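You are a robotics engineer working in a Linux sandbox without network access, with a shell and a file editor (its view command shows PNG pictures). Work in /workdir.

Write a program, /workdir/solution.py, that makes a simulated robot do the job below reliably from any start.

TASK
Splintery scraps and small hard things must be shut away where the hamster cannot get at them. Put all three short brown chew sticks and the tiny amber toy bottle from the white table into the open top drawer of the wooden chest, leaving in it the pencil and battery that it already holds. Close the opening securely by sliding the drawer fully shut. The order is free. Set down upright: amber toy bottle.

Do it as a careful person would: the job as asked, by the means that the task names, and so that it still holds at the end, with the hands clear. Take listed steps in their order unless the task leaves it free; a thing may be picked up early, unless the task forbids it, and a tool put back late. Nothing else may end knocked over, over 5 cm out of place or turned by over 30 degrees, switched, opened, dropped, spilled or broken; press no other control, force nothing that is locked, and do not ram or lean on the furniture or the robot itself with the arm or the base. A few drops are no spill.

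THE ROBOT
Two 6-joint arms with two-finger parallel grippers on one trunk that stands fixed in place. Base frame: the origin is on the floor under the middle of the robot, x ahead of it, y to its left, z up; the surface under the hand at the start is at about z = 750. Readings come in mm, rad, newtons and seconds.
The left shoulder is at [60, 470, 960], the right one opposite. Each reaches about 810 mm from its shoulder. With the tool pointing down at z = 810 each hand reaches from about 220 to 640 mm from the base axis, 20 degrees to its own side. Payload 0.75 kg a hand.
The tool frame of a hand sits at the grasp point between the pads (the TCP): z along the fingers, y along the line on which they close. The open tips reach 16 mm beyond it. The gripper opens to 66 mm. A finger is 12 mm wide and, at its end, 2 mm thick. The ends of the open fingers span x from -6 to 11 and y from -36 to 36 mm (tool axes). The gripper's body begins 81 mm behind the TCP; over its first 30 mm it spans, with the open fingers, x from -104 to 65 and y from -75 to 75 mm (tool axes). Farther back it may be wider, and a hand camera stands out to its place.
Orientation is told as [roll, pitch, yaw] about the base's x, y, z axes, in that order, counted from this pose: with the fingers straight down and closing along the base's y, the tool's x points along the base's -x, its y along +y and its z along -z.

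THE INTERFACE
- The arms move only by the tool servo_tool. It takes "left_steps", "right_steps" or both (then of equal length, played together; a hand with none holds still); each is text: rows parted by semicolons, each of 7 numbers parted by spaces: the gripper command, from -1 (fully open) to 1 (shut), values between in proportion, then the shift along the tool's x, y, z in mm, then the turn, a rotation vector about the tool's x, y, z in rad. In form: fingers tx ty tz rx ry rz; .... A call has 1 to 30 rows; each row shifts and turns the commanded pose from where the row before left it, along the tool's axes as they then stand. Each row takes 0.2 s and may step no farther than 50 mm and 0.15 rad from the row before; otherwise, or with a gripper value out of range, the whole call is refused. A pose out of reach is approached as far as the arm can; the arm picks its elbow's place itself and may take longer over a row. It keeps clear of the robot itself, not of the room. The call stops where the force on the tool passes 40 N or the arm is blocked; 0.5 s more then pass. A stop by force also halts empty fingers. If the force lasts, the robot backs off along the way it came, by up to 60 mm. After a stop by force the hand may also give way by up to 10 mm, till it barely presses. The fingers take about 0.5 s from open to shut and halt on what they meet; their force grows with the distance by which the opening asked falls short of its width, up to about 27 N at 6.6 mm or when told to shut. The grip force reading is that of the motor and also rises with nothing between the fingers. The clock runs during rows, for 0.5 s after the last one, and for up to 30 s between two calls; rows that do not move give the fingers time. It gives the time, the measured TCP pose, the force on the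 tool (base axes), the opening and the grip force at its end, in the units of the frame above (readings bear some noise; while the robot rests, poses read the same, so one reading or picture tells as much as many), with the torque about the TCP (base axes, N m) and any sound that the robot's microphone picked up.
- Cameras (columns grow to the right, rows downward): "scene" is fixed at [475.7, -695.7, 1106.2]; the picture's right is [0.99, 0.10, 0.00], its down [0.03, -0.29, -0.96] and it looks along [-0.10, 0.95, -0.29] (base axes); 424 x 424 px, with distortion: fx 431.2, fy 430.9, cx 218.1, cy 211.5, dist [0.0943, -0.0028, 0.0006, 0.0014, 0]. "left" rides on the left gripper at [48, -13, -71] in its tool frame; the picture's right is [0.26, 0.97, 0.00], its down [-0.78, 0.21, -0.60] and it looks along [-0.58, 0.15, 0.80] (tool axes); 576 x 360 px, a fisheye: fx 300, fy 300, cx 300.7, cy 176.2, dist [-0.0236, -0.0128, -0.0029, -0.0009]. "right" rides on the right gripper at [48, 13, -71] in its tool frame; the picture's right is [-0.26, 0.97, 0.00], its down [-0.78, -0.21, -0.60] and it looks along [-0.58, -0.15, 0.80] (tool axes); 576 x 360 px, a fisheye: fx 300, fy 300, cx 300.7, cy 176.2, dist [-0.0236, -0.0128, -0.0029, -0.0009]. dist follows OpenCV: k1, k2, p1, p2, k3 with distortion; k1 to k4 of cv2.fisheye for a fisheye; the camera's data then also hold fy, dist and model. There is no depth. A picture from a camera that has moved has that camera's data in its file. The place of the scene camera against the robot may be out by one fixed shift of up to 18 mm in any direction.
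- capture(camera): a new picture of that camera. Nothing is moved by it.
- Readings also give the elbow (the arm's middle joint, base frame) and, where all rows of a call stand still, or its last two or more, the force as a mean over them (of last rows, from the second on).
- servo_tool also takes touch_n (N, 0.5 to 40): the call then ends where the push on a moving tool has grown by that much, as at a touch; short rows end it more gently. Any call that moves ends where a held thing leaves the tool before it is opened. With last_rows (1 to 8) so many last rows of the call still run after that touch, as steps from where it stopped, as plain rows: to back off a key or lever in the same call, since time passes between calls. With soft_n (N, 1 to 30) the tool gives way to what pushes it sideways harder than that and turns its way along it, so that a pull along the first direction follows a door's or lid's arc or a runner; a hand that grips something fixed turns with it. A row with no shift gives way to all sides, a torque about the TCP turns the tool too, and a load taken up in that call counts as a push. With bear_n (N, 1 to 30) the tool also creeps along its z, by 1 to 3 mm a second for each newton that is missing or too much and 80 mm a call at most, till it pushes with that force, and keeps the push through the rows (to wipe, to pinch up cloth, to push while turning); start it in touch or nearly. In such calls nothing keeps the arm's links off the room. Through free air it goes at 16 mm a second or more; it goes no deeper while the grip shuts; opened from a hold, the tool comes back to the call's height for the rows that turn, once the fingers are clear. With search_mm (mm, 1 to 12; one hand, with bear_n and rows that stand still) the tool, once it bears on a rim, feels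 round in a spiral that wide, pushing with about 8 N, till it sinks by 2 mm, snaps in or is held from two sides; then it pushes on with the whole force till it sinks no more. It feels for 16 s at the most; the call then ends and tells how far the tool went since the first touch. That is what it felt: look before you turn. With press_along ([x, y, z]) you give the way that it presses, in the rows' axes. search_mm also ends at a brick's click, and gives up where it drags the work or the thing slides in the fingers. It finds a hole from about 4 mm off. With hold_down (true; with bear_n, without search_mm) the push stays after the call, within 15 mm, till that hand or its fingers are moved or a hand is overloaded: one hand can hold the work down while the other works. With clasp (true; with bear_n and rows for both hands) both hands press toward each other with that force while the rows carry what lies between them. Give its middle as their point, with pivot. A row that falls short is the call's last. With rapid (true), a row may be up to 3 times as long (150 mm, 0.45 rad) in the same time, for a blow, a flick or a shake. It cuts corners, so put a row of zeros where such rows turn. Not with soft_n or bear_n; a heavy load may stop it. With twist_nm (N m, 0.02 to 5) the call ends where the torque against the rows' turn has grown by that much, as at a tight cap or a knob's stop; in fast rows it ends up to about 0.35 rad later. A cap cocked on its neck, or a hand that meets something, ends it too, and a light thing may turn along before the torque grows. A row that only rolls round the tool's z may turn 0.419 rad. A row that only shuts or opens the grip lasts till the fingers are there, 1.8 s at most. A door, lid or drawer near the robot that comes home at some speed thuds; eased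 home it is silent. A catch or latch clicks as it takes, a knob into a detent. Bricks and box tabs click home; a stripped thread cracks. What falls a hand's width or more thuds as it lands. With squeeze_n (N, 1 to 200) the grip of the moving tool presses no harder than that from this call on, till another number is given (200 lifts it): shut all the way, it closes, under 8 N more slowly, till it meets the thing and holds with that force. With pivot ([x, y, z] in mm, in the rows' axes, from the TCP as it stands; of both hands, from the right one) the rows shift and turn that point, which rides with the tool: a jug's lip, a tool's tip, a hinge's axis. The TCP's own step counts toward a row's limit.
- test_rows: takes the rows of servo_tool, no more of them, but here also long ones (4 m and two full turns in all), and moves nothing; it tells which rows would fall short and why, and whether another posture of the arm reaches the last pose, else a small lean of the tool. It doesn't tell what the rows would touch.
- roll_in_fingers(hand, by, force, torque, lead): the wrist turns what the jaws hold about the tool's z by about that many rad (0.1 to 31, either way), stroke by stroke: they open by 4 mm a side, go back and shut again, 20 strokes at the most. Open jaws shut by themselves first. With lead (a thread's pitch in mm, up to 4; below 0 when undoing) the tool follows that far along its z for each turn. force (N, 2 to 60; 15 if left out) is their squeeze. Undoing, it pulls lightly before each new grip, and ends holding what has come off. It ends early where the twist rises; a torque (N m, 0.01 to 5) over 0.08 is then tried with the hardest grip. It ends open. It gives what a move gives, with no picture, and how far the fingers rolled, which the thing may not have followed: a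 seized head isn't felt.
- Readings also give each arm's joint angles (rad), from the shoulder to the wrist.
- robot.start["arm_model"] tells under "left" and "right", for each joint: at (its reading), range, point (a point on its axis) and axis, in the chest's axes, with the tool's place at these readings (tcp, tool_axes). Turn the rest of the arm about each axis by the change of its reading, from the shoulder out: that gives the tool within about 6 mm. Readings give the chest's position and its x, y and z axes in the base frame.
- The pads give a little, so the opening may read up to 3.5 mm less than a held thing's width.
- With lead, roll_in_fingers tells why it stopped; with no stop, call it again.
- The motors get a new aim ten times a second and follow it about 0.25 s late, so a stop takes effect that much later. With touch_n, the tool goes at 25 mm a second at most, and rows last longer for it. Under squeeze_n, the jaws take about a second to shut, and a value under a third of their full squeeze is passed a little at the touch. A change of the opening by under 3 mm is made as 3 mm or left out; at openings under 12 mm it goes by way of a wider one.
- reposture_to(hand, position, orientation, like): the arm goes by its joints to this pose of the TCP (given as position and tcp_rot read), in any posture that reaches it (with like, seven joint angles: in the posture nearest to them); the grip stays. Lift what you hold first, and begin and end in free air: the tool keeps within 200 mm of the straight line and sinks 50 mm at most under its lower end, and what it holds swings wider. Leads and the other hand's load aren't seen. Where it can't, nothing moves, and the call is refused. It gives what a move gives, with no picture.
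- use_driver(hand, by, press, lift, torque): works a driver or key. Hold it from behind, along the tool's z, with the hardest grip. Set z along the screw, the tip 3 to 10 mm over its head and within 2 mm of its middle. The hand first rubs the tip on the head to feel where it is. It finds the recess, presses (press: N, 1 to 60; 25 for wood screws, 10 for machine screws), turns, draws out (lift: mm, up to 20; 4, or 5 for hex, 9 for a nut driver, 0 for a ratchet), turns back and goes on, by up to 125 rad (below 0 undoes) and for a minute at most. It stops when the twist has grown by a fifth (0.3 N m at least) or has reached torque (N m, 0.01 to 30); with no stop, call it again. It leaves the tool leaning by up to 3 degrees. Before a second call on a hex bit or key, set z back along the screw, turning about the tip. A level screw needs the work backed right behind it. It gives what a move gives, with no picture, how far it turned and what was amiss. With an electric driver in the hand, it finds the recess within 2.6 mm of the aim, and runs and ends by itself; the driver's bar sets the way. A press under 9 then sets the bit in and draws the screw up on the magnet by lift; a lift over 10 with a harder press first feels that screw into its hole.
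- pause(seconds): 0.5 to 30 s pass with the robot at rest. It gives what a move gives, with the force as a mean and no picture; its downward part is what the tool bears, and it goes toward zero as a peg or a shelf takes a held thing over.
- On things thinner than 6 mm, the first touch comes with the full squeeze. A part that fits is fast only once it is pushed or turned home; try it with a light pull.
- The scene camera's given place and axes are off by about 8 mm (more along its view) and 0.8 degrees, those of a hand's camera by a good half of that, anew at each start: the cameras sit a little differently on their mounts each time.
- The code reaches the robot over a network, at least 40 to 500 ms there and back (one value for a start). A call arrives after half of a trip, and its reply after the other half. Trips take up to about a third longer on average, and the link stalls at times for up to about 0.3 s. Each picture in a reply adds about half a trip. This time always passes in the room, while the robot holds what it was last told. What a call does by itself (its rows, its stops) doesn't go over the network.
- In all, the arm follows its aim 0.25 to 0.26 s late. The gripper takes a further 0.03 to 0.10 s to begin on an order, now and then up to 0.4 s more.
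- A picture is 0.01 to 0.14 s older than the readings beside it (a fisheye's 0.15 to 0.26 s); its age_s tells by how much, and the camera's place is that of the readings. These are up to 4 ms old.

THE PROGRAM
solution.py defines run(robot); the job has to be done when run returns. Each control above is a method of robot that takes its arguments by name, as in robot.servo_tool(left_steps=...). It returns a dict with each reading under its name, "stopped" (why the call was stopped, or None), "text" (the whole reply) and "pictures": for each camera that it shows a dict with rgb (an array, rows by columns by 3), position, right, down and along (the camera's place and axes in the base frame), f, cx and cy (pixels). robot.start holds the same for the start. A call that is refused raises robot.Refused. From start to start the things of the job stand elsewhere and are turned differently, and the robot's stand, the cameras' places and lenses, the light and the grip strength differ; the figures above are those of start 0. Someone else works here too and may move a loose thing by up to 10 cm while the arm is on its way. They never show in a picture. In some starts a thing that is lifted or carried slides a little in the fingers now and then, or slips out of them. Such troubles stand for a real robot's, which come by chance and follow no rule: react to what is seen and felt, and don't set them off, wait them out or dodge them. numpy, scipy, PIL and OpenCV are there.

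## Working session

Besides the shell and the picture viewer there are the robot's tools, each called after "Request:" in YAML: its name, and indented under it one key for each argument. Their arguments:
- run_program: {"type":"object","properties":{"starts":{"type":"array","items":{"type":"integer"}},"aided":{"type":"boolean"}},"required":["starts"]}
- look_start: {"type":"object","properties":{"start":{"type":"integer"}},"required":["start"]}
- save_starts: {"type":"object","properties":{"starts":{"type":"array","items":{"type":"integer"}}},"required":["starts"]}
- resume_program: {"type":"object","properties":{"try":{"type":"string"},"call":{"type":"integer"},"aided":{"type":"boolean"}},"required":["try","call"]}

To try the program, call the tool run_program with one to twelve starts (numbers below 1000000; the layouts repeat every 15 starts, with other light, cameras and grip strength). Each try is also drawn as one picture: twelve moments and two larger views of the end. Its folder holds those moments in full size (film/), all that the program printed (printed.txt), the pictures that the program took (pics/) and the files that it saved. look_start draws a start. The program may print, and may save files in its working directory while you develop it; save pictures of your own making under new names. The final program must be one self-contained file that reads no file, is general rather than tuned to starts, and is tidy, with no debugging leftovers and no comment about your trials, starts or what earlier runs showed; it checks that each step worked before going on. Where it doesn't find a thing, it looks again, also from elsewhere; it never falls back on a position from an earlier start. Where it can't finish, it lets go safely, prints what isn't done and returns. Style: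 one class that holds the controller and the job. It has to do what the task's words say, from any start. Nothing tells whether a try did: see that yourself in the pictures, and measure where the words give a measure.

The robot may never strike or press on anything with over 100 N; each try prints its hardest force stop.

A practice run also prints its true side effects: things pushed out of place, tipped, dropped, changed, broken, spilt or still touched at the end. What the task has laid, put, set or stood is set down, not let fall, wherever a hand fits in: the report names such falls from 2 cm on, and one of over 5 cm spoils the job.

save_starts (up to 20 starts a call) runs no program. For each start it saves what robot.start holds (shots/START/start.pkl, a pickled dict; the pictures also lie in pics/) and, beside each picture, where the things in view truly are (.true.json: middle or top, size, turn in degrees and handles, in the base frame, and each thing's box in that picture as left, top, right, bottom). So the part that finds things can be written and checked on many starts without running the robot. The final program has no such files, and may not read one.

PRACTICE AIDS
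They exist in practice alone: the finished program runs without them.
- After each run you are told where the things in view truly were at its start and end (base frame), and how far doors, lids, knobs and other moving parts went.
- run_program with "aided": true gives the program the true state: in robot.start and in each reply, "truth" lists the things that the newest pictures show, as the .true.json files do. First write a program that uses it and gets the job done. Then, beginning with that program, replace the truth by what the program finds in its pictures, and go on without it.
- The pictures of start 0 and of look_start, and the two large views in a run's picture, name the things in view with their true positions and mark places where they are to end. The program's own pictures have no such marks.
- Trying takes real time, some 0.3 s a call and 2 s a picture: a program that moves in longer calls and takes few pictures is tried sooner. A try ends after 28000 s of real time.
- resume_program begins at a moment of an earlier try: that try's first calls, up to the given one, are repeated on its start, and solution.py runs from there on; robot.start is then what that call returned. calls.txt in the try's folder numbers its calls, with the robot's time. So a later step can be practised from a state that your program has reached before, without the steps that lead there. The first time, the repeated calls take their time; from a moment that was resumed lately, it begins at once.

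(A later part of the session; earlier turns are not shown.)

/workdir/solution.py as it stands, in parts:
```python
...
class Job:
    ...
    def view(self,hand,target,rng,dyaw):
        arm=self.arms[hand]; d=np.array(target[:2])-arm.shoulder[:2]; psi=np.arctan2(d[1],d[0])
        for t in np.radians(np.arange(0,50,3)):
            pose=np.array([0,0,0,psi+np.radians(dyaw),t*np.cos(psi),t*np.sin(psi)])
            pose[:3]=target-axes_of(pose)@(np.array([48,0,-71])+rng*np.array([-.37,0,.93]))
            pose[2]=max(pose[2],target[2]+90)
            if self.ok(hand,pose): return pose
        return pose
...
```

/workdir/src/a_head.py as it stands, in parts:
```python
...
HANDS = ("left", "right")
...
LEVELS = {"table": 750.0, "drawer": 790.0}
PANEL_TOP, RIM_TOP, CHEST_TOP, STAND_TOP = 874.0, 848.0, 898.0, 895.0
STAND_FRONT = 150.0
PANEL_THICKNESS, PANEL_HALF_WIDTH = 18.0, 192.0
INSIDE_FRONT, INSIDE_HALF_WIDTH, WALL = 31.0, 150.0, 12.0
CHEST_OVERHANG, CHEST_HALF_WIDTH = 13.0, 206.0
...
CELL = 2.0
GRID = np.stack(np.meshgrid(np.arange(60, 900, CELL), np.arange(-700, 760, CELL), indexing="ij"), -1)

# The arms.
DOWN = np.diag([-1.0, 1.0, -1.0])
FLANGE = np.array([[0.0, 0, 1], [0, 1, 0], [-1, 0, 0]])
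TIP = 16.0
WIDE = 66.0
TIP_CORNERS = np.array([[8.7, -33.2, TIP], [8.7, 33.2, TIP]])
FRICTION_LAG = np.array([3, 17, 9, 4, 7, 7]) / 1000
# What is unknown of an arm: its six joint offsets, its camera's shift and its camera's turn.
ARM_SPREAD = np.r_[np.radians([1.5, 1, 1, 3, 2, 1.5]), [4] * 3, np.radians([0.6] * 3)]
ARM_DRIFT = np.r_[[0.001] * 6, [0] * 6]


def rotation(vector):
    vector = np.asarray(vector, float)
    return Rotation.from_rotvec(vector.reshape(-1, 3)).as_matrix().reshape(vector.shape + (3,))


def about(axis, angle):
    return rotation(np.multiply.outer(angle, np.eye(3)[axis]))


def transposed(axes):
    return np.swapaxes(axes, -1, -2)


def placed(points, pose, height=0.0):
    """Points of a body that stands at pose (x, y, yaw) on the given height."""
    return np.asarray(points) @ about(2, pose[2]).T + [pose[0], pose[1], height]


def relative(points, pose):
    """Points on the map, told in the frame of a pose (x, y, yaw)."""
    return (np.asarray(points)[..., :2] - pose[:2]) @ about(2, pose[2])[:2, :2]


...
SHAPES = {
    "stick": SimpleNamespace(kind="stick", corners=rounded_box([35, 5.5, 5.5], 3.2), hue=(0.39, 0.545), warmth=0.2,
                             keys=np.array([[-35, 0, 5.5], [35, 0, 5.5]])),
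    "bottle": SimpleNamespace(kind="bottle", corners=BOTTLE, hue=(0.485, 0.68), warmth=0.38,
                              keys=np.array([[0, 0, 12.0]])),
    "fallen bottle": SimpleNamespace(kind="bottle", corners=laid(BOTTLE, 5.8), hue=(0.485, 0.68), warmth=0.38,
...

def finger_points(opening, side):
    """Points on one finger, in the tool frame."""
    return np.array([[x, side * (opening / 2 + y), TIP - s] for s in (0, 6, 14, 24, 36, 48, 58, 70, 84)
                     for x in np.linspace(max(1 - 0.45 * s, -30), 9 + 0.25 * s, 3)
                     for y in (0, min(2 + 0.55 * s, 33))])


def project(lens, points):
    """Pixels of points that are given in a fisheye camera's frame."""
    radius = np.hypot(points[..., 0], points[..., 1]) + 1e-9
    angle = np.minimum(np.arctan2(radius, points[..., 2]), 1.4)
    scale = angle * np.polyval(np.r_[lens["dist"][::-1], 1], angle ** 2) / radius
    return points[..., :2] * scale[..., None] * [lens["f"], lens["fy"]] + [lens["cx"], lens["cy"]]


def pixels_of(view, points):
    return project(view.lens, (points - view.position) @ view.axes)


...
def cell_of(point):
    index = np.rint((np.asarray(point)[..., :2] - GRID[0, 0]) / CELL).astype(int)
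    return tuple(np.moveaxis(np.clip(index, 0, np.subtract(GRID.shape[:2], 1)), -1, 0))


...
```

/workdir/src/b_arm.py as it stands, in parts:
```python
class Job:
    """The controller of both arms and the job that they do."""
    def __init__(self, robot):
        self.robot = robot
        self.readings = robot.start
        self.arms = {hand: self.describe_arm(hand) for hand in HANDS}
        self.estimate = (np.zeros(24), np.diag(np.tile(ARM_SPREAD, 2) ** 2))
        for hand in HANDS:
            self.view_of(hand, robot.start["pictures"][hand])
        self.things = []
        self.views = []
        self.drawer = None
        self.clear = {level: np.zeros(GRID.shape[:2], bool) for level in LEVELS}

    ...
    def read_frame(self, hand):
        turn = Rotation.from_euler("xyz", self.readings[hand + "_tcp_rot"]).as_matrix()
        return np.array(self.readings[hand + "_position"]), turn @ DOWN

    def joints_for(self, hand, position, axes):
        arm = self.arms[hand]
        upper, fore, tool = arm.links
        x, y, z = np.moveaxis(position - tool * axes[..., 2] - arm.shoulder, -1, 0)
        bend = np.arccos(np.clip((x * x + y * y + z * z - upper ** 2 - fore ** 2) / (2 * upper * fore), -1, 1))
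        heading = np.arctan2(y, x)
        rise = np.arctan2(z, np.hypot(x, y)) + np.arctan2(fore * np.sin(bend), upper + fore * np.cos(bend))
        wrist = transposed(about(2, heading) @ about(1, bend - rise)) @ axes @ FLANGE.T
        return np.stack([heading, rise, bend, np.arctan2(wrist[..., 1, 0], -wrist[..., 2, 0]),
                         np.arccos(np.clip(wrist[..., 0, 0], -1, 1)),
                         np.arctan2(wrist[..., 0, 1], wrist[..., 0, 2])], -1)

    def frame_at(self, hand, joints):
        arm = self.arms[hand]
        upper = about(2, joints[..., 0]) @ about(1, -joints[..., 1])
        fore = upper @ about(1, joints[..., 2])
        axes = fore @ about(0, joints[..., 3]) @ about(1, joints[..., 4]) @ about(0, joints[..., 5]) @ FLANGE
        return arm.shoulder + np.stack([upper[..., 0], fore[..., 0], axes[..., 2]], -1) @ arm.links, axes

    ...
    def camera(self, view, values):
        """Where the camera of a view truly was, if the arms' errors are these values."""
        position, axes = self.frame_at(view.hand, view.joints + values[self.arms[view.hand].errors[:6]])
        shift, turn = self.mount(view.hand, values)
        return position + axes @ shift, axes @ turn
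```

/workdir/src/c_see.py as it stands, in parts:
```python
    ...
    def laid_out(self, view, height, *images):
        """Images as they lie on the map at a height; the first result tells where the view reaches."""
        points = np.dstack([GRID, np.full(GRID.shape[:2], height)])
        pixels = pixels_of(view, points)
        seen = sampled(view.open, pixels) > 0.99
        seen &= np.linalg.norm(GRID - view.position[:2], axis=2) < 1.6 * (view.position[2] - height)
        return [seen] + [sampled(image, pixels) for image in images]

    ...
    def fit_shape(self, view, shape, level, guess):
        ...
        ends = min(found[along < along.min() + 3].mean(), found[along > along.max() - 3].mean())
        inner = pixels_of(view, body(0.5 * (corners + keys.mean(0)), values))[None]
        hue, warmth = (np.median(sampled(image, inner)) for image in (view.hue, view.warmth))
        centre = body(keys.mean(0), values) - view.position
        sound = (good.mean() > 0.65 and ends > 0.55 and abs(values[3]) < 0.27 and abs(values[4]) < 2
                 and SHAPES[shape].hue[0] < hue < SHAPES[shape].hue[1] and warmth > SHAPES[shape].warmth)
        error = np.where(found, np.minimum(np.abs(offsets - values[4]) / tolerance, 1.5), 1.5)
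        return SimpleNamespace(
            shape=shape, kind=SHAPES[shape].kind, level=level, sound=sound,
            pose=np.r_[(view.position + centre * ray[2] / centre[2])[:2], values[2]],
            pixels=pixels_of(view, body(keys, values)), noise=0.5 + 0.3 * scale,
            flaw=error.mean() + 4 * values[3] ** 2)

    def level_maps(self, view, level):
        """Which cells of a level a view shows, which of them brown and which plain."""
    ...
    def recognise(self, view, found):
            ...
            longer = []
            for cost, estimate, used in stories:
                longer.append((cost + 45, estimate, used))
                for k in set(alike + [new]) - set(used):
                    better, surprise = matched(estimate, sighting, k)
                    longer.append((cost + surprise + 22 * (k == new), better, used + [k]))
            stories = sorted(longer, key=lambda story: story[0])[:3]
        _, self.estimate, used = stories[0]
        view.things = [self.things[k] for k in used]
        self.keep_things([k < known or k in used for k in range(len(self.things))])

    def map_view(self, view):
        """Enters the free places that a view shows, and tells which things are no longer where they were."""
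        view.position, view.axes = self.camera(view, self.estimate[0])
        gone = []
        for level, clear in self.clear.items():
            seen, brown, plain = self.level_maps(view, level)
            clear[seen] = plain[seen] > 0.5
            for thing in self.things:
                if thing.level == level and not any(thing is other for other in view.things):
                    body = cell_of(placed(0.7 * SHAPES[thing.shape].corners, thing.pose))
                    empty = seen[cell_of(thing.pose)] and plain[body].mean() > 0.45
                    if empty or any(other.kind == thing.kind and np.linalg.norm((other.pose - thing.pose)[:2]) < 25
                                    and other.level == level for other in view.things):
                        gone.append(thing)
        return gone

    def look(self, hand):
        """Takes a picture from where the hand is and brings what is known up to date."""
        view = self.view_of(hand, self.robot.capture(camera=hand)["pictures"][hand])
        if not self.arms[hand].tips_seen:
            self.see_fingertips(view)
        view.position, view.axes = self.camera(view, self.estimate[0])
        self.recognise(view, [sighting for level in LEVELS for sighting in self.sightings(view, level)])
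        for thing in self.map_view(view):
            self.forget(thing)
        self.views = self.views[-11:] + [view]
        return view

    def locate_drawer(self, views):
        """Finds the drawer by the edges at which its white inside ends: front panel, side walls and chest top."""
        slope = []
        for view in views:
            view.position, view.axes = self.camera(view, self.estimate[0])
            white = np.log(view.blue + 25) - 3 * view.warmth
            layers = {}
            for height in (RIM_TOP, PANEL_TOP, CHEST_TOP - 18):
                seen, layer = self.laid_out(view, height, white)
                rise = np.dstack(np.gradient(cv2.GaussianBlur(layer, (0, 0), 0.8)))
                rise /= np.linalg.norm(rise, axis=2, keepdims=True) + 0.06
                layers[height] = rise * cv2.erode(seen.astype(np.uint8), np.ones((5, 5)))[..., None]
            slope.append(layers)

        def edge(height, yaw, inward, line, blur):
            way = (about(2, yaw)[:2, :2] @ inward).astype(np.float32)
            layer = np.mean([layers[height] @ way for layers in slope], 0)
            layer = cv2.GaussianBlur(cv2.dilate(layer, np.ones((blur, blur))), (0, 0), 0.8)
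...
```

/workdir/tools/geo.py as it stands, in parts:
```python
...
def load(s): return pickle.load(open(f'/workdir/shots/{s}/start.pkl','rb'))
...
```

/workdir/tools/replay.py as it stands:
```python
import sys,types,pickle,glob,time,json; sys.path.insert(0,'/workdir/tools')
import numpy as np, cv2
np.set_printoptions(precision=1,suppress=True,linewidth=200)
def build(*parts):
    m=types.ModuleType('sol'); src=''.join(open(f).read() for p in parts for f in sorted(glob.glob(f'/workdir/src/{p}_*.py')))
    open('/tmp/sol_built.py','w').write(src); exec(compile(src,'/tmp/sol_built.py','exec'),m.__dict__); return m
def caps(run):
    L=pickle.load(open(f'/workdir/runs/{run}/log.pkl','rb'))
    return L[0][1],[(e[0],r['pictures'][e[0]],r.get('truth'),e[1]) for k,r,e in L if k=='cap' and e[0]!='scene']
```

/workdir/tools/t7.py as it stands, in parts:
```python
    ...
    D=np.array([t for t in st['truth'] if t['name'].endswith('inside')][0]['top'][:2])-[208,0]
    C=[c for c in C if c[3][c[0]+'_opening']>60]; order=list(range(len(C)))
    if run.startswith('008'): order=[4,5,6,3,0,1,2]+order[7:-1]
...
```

View /workdir/view/m1.png

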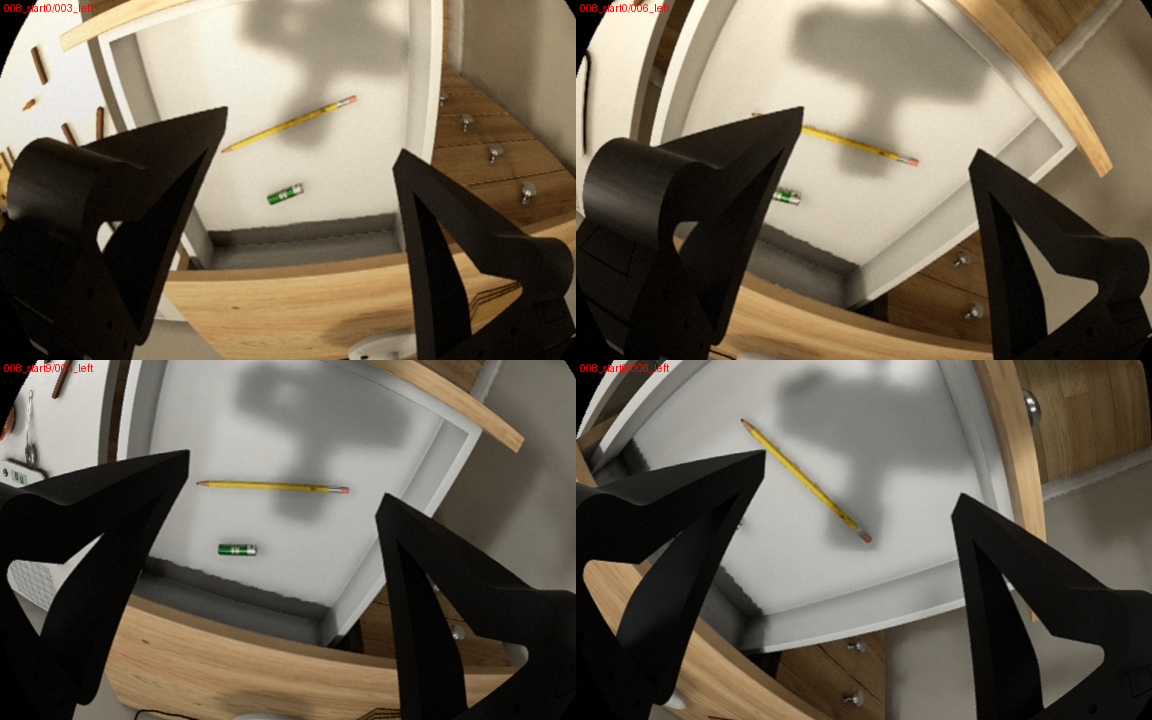

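```bash
cd /workdir; cp solution.py tools/exp_push.py; python3 - <<'E'
import re
s=open('src/a_head.py').read()
s=s.replace('''PANEL_TOP, RIM_TOP, CHEST_TOP, STAND_TOP = 874.0, 848.0, 898.0, 895.0
''','''PANEL_TOP, RIM_TOP, KNOB_TOP, CHEST_TOP, STAND_TOP = 874.0, 848.0, 832.0, 898.0, 895.0
''')
s=s.replace('''PANEL_THICKNESS, PANEL_HALF_WIDTH = 18.0, 192.0
''','''PANEL_THICKNESS, PANEL_HALF_WIDTH, KNOB = 18.0, 192.0, 30.0
''')
s=s.replace('''# The arms.
DOWN''','''# The arms.
UP = np.array([0.0, 0, 1])
DOWN''')
s=s.replace('''FRICTION_LAG = np.array([3, 17, 9, 4, 7, 7]) / 1000
''','''GRASP_POINT = np.array([4.0, 0, TIP - 7])
HAND_BLOCKS = [((-30, -76, -111), (30, 76, -81)), ((38, -25, -90), (66, 25, -62)),
               ((-105, -26, -140), (-40, 26, -85)), ((-38, -38, -240), (38, 38, -130))]
JOINT_LIMITS = np.array([[-2.6, 0.185, 0.4, -1.3, 0.25, -2.6], [2.6, 2.0, 2.45, 1.3, 2.05, 2.6]])
FRICTION_LAG = np.array([2.5, 14, 7, 3, 6, 6]) / 1000
SQUEEZE = 16.0
''')
s=s.replace('''ARM_DRIFT = np.r_[[0.001] * 6, [0] * 6]

''','''ARM_DRIFT = np.r_[[0.001] * 6, [0] * 6]

# The hand's attitudes that a plan chooses from; the pitches are in degrees.
PITCHES = np.arange(-40, 46, 5)
YAWS = np.radians(np.arange(0, 360, 15))
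# A fallen bottle is stood up by pitching the hand, one way or the other as its neck points ahead or back.
RAISING_PITCHES = [(-35, 45), (45, -40)]
# Gaps round the hand (sideways, below) and what it costs a plan to have something within each.
GAPS, GAP_COSTS = [(3, 3), (10, 8), (20, 14)], np.array([40.0, 3, 1])
RELAY_COST = 4.0


class Setback(Exception):
    """A step did not go as it should."""

''')
i=s.index('def finger_points'); k=s.index('def project')
s=s[:i]+'''def block(low, high):
    """Points all over the surface of a box."""
    ticks = [np.linspace(a, b, int((b - a) / 32) + 2) for a, b in zip(low, high)]
    points = np.array(list(itertools.product(*ticks)))
    return points[((points == low) | (points == high)).any(1)]


FINGER = np.array([[x, y, TIP - s] for s in (0, 10, 22, 38, 58, 75)
                   for x in (max(1 - 0.45 * s, -30), 9 + 0.25 * s) for y in (0, min(2 + 0.55 * s, 33))])
HAND = np.vstack([FINGER, FINGER * [1, -1, 1]] + [block(*corners) for corners in HAND_BLOCKS])
HAND_SPREAD = np.outer(np.repeat([0.5, -0.5, 0], [len(FINGER), len(FINGER), len(HAND) - 2 * len(FINGER)]), [0, 1, 0])


def hand_points(position, axes, opening):
    return position[..., None, :] + (HAND + np.multiply.outer(opening, HAND_SPREAD)) @ transposed(axes)


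def attitude(yaw, pitch, roll=0.0):
    """Tool axes whose fingers close across the yaw's direction and are pitched toward it."""
    return about(2, yaw) @ about(0, roll) @ about(1, -pitch) @ DOWN


def resting(spot, level, axes, opening):
    """Where the TCP is when the fingertips rest on a level with the grasp point over a spot."""
    rise = axes[..., 2, :]
    lowest = np.minimum(rise[..., 0], 9 * rise[..., 0]) - np.abs(rise[..., 1]) * (opening / 2 + 1) + rise[..., 2] * TIP
    position = spot @ np.eye(2, 3) - axes @ GRASP_POINT
    position[..., 2] = LEVELS[level] - lowest
    return position


def disc(radius):
    return cv2.getStructuringElement(cv2.MORPH_ELLIPSE, (2 * round(radius / CELL) + 1,) * 2)


'''+s[k:]
open('src/a_head.py','w').write(s)

s=open('src/b_arm.py').read()
s=s.replace('''        self.views = []
''','')
s=s.replace('''        bend = np.arccos(np.clip((x * x + y * y + z * z - upper ** 2 - fore ** 2) / (2 * upper * fore), -1, 1))
''','''        bend = np.arccos(np.clip((x * x + y * y + z * z - upper ** 2 - fore ** 2) / (2 * upper * fore), -1, 0.96))
''')
s=s.replace('''    def joints_for(self, hand, position, axes):
''','''    def joints_for(self, hand, position, axes):
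        """The joint angles for a pose; one that is out of reach is drawn in toward the shoulder."""
''')
open('src/b_arm.py','w').write(s)

s=open('src/c_see.py').read()
s=s.replace('''        self.views = self.views[-11:] + [view]
''','')
s=s.replace('''level=level, sound=sound,
''','''level=level, sound=sound, sighted=0,
''')
s=s.replace('''        view.things = [self.things[k] for k in used]
''','''        view.things = [self.things[k] for k in used]
        for thing in view.things:
            thing.sighted += 1
''')
s=s.replace('''        view.position, view.axes = self.camera(view, self.estimate[0])
        gone = []
        for level, clear in self.clear.items():
            seen, brown, plain = self.level_maps(view, level)
            clear[seen] = plain[seen] > 0.5
''','''        view.position, view.axes = self.camera(view, self.estimate[0])
        known = np.zeros(view.open.shape, np.uint8)
        for thing in view.things:
            corners = SHAPES[thing.shape].corners
            corners = placed(corners + 5 * np.sign(corners - corners.mean(0)), thing.pose, LEVELS[thing.level])
            cv2.fillConvexPoly(known, cv2.convexHull(pixels_of(view, corners).astype(np.int32)), 1)
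        gone = []
        for level, clear in self.clear.items():
            seen, _, plain = self.level_maps(view, level)
            clear[seen] = (plain + self.laid_out(view, LEVELS[level] + 6, known)[1])[seen] > 0.5
''')
s=s.replace('''        """Enters the free places that a view shows, and tells which things are no longer where they were."""''','''        """Enters where a view shows nothing but known things, and tells which are no longer where they were."""''')
s=s.replace('''            white = np.log(view.blue + 25) - 3 * view.warmth
            layers = {}
            for height in (RIM_TOP, PANEL_TOP, CHEST_TOP - 18):
                seen, layer = self.laid_out(view, height, white)
''','''            layers = {}
            for height, brightness in ((RIM_TOP, 1), (PANEL_TOP, 0.3), (CHEST_TOP - 18, 0)):
                seen, layer = self.laid_out(view, height, brightness * np.log(view.blue + 25) - 3 * view.warmth)
''')
open('src/c_see.py','w').write(s)
E
cat > src/d_move.py <<'E'

    # Moving. A posture is the joints' true angles: their readings with the estimated offsets.

    def offsets(self, hand):
        return self.estimate[0][self.arms[hand].errors[:6]]

    def posture(self, hand):
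        return self.joints_for(hand, *self.read_frame(hand)) + self.offsets(hand)

    def tool(self, hand):
        return self.frame_at(hand, self.posture(hand))

    def send(self, hand, rows, **options):
        """Plays rows of shifts and turns; a stop puts the command where the tool is."""
        arm = self.arms[hand]
        grip = 1 - 2 * arm.opening / WIDE
        for first in range(0, len(rows), 30):
            text = ";".join(" ".join(f"{value:.5f}" for value in (grip, *row)) for row in rows[first:first + 30])
            self.readings = self.robot.servo_tool(**{hand + "_steps": text}, **options)
            if self.readings["stopped"]:
                arm.command, arm.ways = self.read_frame(hand), np.zeros(6)
                raise Setback(f"the {hand} arm stopped: {self.readings['stopped']}")

    def set_fingers(self, hand, opening, **options):
        self.arms[hand].opening = opening
        self.send(hand, np.zeros((1, 6)), **options)
        return self.readings[hand + "_opening"]

    def turn_joints(self, hand, change, speed):
        """Turns the joints by so much; one that reverses is told to take up its lag as well."""
        arm = self.arms[hand]
        moving = np.abs(change) > 0.0015
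        ways = np.where(moving, np.sign(change), arm.ways)
        start = self.joints_for(hand, *arm.command)
        goal = start + change * moving + FRICTION_LAG * (ways - arm.ways)

        def rows_of(count):
            positions, axes = self.frame_at(hand, np.linspace(start, goal, count + 1))
            positions[0], axes[0] = arm.command
            turns = Rotation.from_matrix(transposed(axes[:-1]) @ axes[1:]).as_rotvec()
            return np.c_[np.einsum("ni,nij->nj", np.diff(positions, axis=0), axes[:-1]), turns]

        length = 16 * np.linalg.norm(rows_of(16).reshape(-1, 2, 3) * [[1], [300]], axis=2).max()
        rows = rows_of(int(length / (0.2 * speed)) + 1)
        arm.command, arm.ways = self.frame_at(hand, goal), ways
        self.send(hand, rows)

    def move(self, hand, position, axes, speed):
        self.turn_joints(hand, self.joints_for(hand, position, axes) - self.posture(hand), speed)

    def rise(self, hand, height):
        position, axes = self.tool(hand)
        self.move(hand, position + height * UP, axes, 80)

    def travel(self, hand, position, axes):
        """Goes to a pose, over whatever is in the way."""
        relief = cv2.dilate(self.relief(), disc(35))
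        ends = [self.tool(hand), (position, axes)]
        for height in min(end[0][2] for end in ends) + np.arange(0, 300, 10):
            stops = [(np.r_[point[:2], max(point[2], height)], turn) for point, turn in ends]
            path = np.linspace(*(self.joints_for(hand, *stop) for stop in stops), 40)
            points = hand_points(*self.frame_at(hand, path), self.arms[hand].opening)
            if (points[..., 2] > np.maximum(relief[cell_of(points)], LEVELS["table"] + 35) + 22).all():
                break
        if height > ends[0][0][2] + 3:
            self.move(hand, *stops[0], 120)
        self.move(hand, *stops[1], 190)
        if height > position[2] + 3:
            self.move(hand, position, axes, 120)
        if np.linalg.norm(self.tool(hand)[0] - position) > 30:
            raise Setback(f"the {hand} hand did not get where it was sent")

    def touch_down(self, hand, position, axes):
        """Lowers the hand in small steps along the vertical through a position until it bears on something."""
        stalls, height = 0, (self.tool(hand)[0] - position)[2]
        while stalls < 2:
            if height < -15:
                raise Setback("there is nothing under the hand")
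            self.move(hand, position + (height - 2.5) * UP, axes, 30)
            before, height = height, (self.tool(hand)[0] - position)[2]
            stalls = stalls + 1 if before - height < 0.9 else 0
        return height

    def park(self, hand):
        position = np.array([300.0, self.arms[hand].shoulder[1], 1030])
        if np.linalg.norm(self.tool(hand)[0] - position) > 40:
            self.travel(hand, position, DOWN)

    def make_way(self, hand):
        self.park(HANDS[1 - HANDS.index(hand)])
E
cat > src/e_plan.py <<'E'

    # Planning.

    def relief(self, skip=None):
        """How high the furniture and all things but one stand, on the map."""
        if self.drawer is None:
            return np.full(GRID.shape[:2], CHEST_TOP, np.float32)
        x, y = np.moveaxis(relative(GRID, self.drawer.pose), -1, 0)
        box = (x > 0) & (abs(y) < INSIDE_HALF_WIDTH + WALL)
        parts = [(GRID[..., 0] < STAND_FRONT, STAND_TOP),
                 ((x > -KNOB) & (x < 0) & (abs(y) < KNOB / 2), KNOB_TOP),
                 ((x > 0) & (x < PANEL_THICKNESS) & (abs(y) < PANEL_HALF_WIDTH), PANEL_TOP),
                 (box & ((x < INSIDE_FRONT) | (abs(y) > INSIDE_HALF_WIDTH)), RIM_TOP),
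                 ((x > self.drawer.travel - CHEST_OVERHANG) & (y > -CHEST_HALF_WIDTH), CHEST_TOP)]
        relief = cv2.dilate(np.max([part * np.float32(top) for part, top in parts], 0), disc(8))
        for level, clear in self.clear.items():
            clutter = cv2.morphologyEx(clear.astype(np.uint8), cv2.MORPH_CLOSE, disc(30)) & ~clear
            clutter = cv2.morphologyEx(clutter, cv2.MORPH_OPEN, disc(2))
            relief = np.maximum(relief, clutter * np.float32(LEVELS[level] + 14))
        for thing in self.things:
            if thing is not skip:
                corners = SHAPES[thing.shape].corners * ([2.2, 2.2, 1] if thing.shape == "bottle" else 1)
                cells = np.column_stack(cell_of(placed(corners, thing.pose))[::-1]).astype(np.int32)
                top = LEVELS[thing.level] + corners[:, 2].max()
                relief = np.maximum(relief, cv2.fillConvexPoly(np.zeros_like(relief), cv2.convexHull(cells), top))
        return relief

    @staticmethod
    def with_gaps(relief):
        return np.dstack([cv2.dilate(relief, disc(beside)) + below for beside, below in GAPS])

    def strain(self, hand, position, axes, opening, gaps):
        """What speaks against each of these poses: joints near their ends and things near the hand."""
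        joints = self.joints_for(hand, position, axes) - self.offsets(hand)
        within = ((joints > JOINT_LIMITS[0]) & (joints < JOINT_LIMITS[1])).all(-1)
        points = hand_points(position[within], np.broadcast_to(axes, within.shape + (3, 3))[within],
                             np.broadcast_to(opening, within.shape)[within])
        crowding = (gaps[cell_of(points)] > points[..., 2:]).any(1) @ GAP_COSTS
        cost = np.full(within.shape, np.inf)
        cost[within] = crowding
        return cost + 3 * np.maximum(0.75 - joints[..., 2], 0) + 0.3 * joints[..., 3] ** 2 + 0.15 * joints[..., 5] ** 2

    def viewpoint(self, hand, target, height, yaw):
        """A pose from which the camera, about so high above a target, sees it between the fingers."""
        mount = self.arms[hand].mount[0]
        turn, pitch, roll, higher = (grid.ravel() for grid in np.meshgrid(
            np.radians(np.arange(-60, 61, 20)), np.radians(np.arange(-20, 36, 5)), np.radians(np.arange(-30, 31, 7.5)),
            [0, 30, 60, 100]))
        axes = attitude(yaw + turn, pitch, roll)
        ray = axes @ [-0.39, -mount[1] / 100, 0.92]
        position = target + ray * ((height + higher) / ray[:, 2])[:, None] - axes @ mount
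        relief = cv2.dilate(np.maximum(self.relief(), LEVELS["table"] + 25), disc(10)) + 12
        cost = self.strain(hand, position, axes, WIDE, self.with_gaps(relief))
        cost += 3 * turn ** 2 + 12 * pitch ** 2 + 14 * roll ** 2 + higher / 25
        best = cost.argmin()
        if cost[best] > GAP_COSTS[0]:
            raise Setback(f"the {hand} hand cannot look there")
        return position[best], axes[best]

    def spots(self, level, shape, relief):
        """Free places on a level, those nearest the left arm first, and how cramped a thing lies there by its yaw."""
        free = (self.clear[level] & (relief == 0)).astype(np.uint8)
        room = cv2.distanceTransform(free, cv2.DIST_L2, 5) * CELL
        spots = GRID[::10, ::10][room[::10, ::10] > 18]
        spots = spots[np.argsort(np.linalg.norm(spots - self.arms["left"].shoulder[:2], axis=1))[:200]]
        body = np.linspace(-1, 1, 5)[:, None, None] * SHAPES[shape].keys[-1, 0] * np.c_[np.cos(YAWS), np.sin(YAWS)]
        room = room[cell_of(spots[:, None, None] + body)].min(1)
        wish = 55 if shape == "bottle" else 42
        return spots, np.where(room > 16, (3 * np.maximum(1 - room / wish, 0)) ** 2 * 2, np.inf)

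    def grasps(self, hand, thing, gaps):
        """The ways to take a thing. A stick may be met askew; the fingers turn it as they close."""
        skews = {"stick": np.arange(-45, 46, 7.5), "bottle": np.arange(0, 180, 10), "fallen bottle": [-10, 0, 10]}
        rolls = np.arange(-15, 16, 5) if thing.shape == "stick" else [0]
        flip, pitch, skew, roll = (grid.ravel() for grid in np.meshgrid(
            [0, 1], PITCHES, np.radians(skews[thing.shape]), np.radians(rolls)))
        yaw = thing.pose[2] + np.pi * flip + skew
        skew = skew * (thing.shape != "bottle")
        opening = 25 + (11 + 10 * np.abs(np.sin(skew))) / np.cos(skew)
        axes = attitude(yaw, np.radians(pitch), roll)
        cost = self.strain(hand, resting(thing.pose[:2], thing.level, axes, opening), axes, opening, gaps)
        cost += self.lean_cost(pitch) + 11 * skew ** 2 + 50 * roll ** 2
        return SimpleNamespace(flip=flip, pitch=pitch, yaw=yaw, axes=axes, opening=opening, cost=cost)

    @staticmethod
    def lean_cost(pitch):
        return (pitch / np.where(pitch > 0, 27, 18)) ** 2

    def plan(self, thing, hands=HANDS):
        """The best next step for a thing: into the drawer, upright, or to where one of these can be done."""
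        relief = self.relief(skip=thing)
        gaps = self.with_gaps(relief)
        axes = attitude(YAWS, np.radians(PITCHES)[:, None, None])
        spots, cramp, rests = {}, {}, {}
        for level in LEVELS:
            spots[level], cramp[level] = self.spots(level, thing.shape, relief)
            for hand in HANDS:
                position = resting(spots[level][:, None], level, axes, 36)
                rests[hand, level] = dict(zip(PITCHES, self.strain(hand, position, axes, 36, gaps)))

        def ending(hand, flip, pitch, level, put_pitch, shape, extra=0.0):
            cost = rests[hand, level][put_pitch] + cramp[level] + extra
            if not np.isfinite(cost).any():
                return []
            spot, yaw = np.unravel_index(cost.argmin(), cost.shape)
            return [SimpleNamespace(hand=hand, flip=flip, pitch=pitch, level=level, shape=shape, cost=cost.min(),
                                    pose=np.r_[spots[level][spot], YAWS[yaw] - np.pi * flip],
                                    put_axes=attitude(YAWS[yaw], np.radians(put_pitch)))]

        holds = list(itertools.product(HANDS, (0, 1), PITCHES))
        if thing.shape == "fallen bottle":
            steps = [step for hand in HANDS for flip, (pitch, put_pitch) in enumerate(RAISING_PITCHES)
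                     for step in ending(hand, flip, pitch, "table", put_pitch, "bottle")]
        else:
            steps = [step for hold in holds for step in ending(*hold, "drawer", hold[2], thing.shape)]
        half_turn = len(YAWS) // 2
        later = np.full(cramp["table"].shape, np.inf)
        for step in steps:
            cost = np.roll(rests[step.hand, "table"][step.pitch], half_turn * step.flip, 1)
            cost = cost.min(1, keepdims=True) if thing.shape == "bottle" else cost
            later = np.minimum(later, cost + self.lean_cost(step.pitch) + step.cost + RELAY_COST)
        steps += [step for hold in holds for step in ending(
            *hold, "table", hold[2], thing.shape, np.roll(later, half_turn * hold[1], 1))]

        grasps = {hand: self.grasps(hand, thing, gaps) for hand in hands}
        steps = [step for step in steps if step.hand in hands]
        for step in steps:
            ways = grasps[step.hand]
            cost = np.where((ways.flip == step.flip) & (ways.pitch == step.pitch), ways.cost, np.inf)
            step.cost += cost.min()
            step.yaw, step.axes, step.opening = (values[cost.argmin()] for values in (ways.yaw, ways.axes, ways.opening))
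        best = min(steps, key=lambda step: step.cost, default=None)
        if best is None or not np.isfinite(best.cost):
            raise Setback(f"the {thing.shape} is out of reach")
        return best
E
cat > tools/t8.py <<'E'
# offline planner test on true layouts
from replay import *
S=build('a','b','c','d','e')
def truth(s):
    T={}
    for f in glob.glob(f'/workdir/shots/{s}/pics/*.true.json'):
        d=json.load(open(f)); d=d if isinstance(d,list) else d.get('things',d)
        for t in d: T[(t['name'],tuple(t.get('centre',t.get('top',[0]))))]=t
    return T
def setup(s):
    st=pickle.load(open(f'/workdir/shots/{s}/start.pkl','rb')); j=S.Job(types.SimpleNamespace(start=st)); T=truth(s)
    D=np.array([c for (n,c) in T if n.endswith('inside')][0][:2])-[208,0]
    j.drawer=types.SimpleNamespace(pose=np.r_[D,0],travel=340.)
    x,y=np.moveaxis(S.GRID-D,-1,0)
    j.clear['table']=(x>-145)&(y<-256)&(x<400)&(y>-700)&~((abs(y+426)<14)&(abs(x-215)<70))&(np.hypot(x-195,y+516)>62)
    px,py=np.moveaxis(S.relative(S.GRID,np.r_[D+[179,3],np.radians(-73)]),-1,0)
    j.clear['drawer']=(x>31)&(x<327)&(abs(y)<150)&~((abs(px)<85)&(abs(py)<6))&(np.hypot(x-280,y+12)>25)
    for (n,c),t in T.items():
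        if n in('chew stick','amber toy bottle'):
            k=n.split()[-1]; j.things.append(types.SimpleNamespace(shape=k,kind=k,level='table',pose=np.r_[c[:2],np.radians(t['yaw'])]))
    j.things.sort(key=lambda t:t.shape)
    return j,D
def show(j,t,D):
    p=j.plan(t); z=p.axes[:,2]
    sk=np.degrees((p.yaw-t.pose[2]+np.pi/2)%np.pi-np.pi/2); roll=np.degrees(np.arcsin(p.axes[2,1]))
    o='%s%s>%s p%d%s c%.0f'%(p.hand[0],'' ,p.level[0],p.pitch,(' s%d r%d'%(sk,roll) if t.shape=='stick' and (abs(sk)>1 or abs(roll)>1) else ''),p.cost)+'(%d,%d)'%tuple(p.pose[:2]-D)
    t.pose,t.level,t.shape=p.pose,p.level,p.shape
    return o
if __name__=='__main__':
  for s in map(int,sys.argv[1:]):
    j,D=setup(s); t0=time.time(); n=0; out=[]
    for t in j.things:
        o=[]
        while t.level!='drawer' and len(o)<4:
            try: o.append(show(j,t,D)); n+=1
            except S.Setback as e: o.append('FAIL'); break
        out.append(t.shape[0].upper()+': '+' '.join(o))
    print(s,'%.1fs'%((time.time()-t0)/n),' | '.join(out))
E
cd tools; python3 t8.py 0 1 2 3 4 5 6 7 8 9 10 11 12 13 14
```

```text
0 1.5s B: r>t p0 c4(-75,-316) l>d p15 c0(225,64) | S: r>t p0 c5(-95,-336) l>d p15 c1(125,-56) | S: r>t p20 c7(-95,-336) l>d p15 c2(105,64) | S: l>d p35 s-30 r10 c12(265,-96)
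1 1.4s B: r>t p0 c6(-105,-296) l>d p25 c1(255,64) | S: l>d p35 s-7 r-9 c6(115,-56) | S: l>d p40 s-14 r-5 c6(95,24) | S: r>t p-10 s0 r-5 c12(-85,-336) l>d p40 c7(255,-96)
2 1.7s B: l>d p30 c3(255,64) | S: l>d p25 s7 r5 c3(115,-56) | S: l>d p40 c5(95,24) | S: r>t p35 s37 r14 c20(-45,-316) l>d p10 c4(155,-76)
3 1.6s B: l>d p15 c2(135,-76) | S: l>d p-5 s7 r0 c1(115,4) | S: r>t p0 c5(-85,-336) l>d p15 c1(235,64) | S: r>t p20 c7(-65,-296) l>d p-5 c2(95,84)
4 1.5s B: r>t p10 c4(-85,-336) l>d p10 c0(135,-56) | S: l>d p30 s-7 r0 c3(235,64) | S: l>d p5 s-7 r5 c2(115,44) | S: l>d p35 s22 r5 c10(255,-96)
5 1.4s B: r>d p5 c0(135,-76) | S: r>d p15 c2(115,4) | S: r>d p40 s22 r-5 c8(235,44) | S: r>d p20 c9(255,-76)
6 1.4s B: r>t p0 c4(-85,-306) l>d p15 c0(235,54) | S: r>t p0 c5(-85,-326) l>d p20 c1(135,-66) | S: r>t p0 c7(-85,-326) l>d p20 c2(95,14) | S: r>t p5 s0 r-5 c10(-85,-346) l>d p35 c5(255,-86)
7 1.6s B: l>d p10 c0(135,-56) | S: r>t p20 s7 r0 c6(-85,-336) l>d p15 c1(235,64) | S: r>t p30 s29 r9 c13(-65,-296) l>d p0 c1(115,44) | S: r>t p10 c10(-85,-376) l>d p25 c6(255,-96)
8 1.4s B: r>d p10 c3(125,-86) | S: r>d p30 c9(125,-6) | S: r>t p-5 c15(-35,-326) l>d p45 s-7 r5 c8(225,14) | S: r>t p15 s14 r5 c19(-35,-326) l>d p45 s-7 r5 c10(265,-86)
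9 1.6s B: l>d p5 c0(125,-46) | S: l>d p-5 c0(105,34) | S: l>d p20 c1(245,74) | S: l>d p30 c4(265,-86)
10 1.7s B: l>d p10 c0(135,-56) | S: l>d p30 s7 r0 c3(235,64) | S: r>t p15 c6(-105,-336) l>d p5 c1(115,44) | S: r>t p5 c11(-85,-336) l>d p25 c6(255,-96)
11 1.7s B: l>d p25 c3(255,64) | S: l>d p10 c0(135,-56) | S: r>t p15 s7 r5 c8(-65,-296) l>d p0 c2(115,64) | S: l>d p40 s7 r5 c9(255,-96)
12 1.4s B: l>d p25 c1(255,64) | S: l>d p25 s-7 r-5 c4(115,-56) | S: r>t p0 c8(-105,-336) l>d p30 c3(95,24) | S: r>t p20 s0 r5 c13(-65,-336) l>d p40 c7(255,-96)
13 1.4s B: r>t p0 c6(-85,-316) l>d p30 c1(255,64) | S: l>d p35 s30 r5 c6(115,-56) | S: r>t p15 c8(-105,-336) l>d p30 c3(95,24) | S: r>t p0 c11(-85,-336) l>d p40 c7(255,-96)
14 1.6s B: l>d p40 c4(235,44) | S: l>d p0 s-7 r0 c1(115,-36) | S: l>d p35 s-7 r-5 c5(115,44) | S: r>t p20 c10(-85,-336) l>d p15 c5(135,-96)
```

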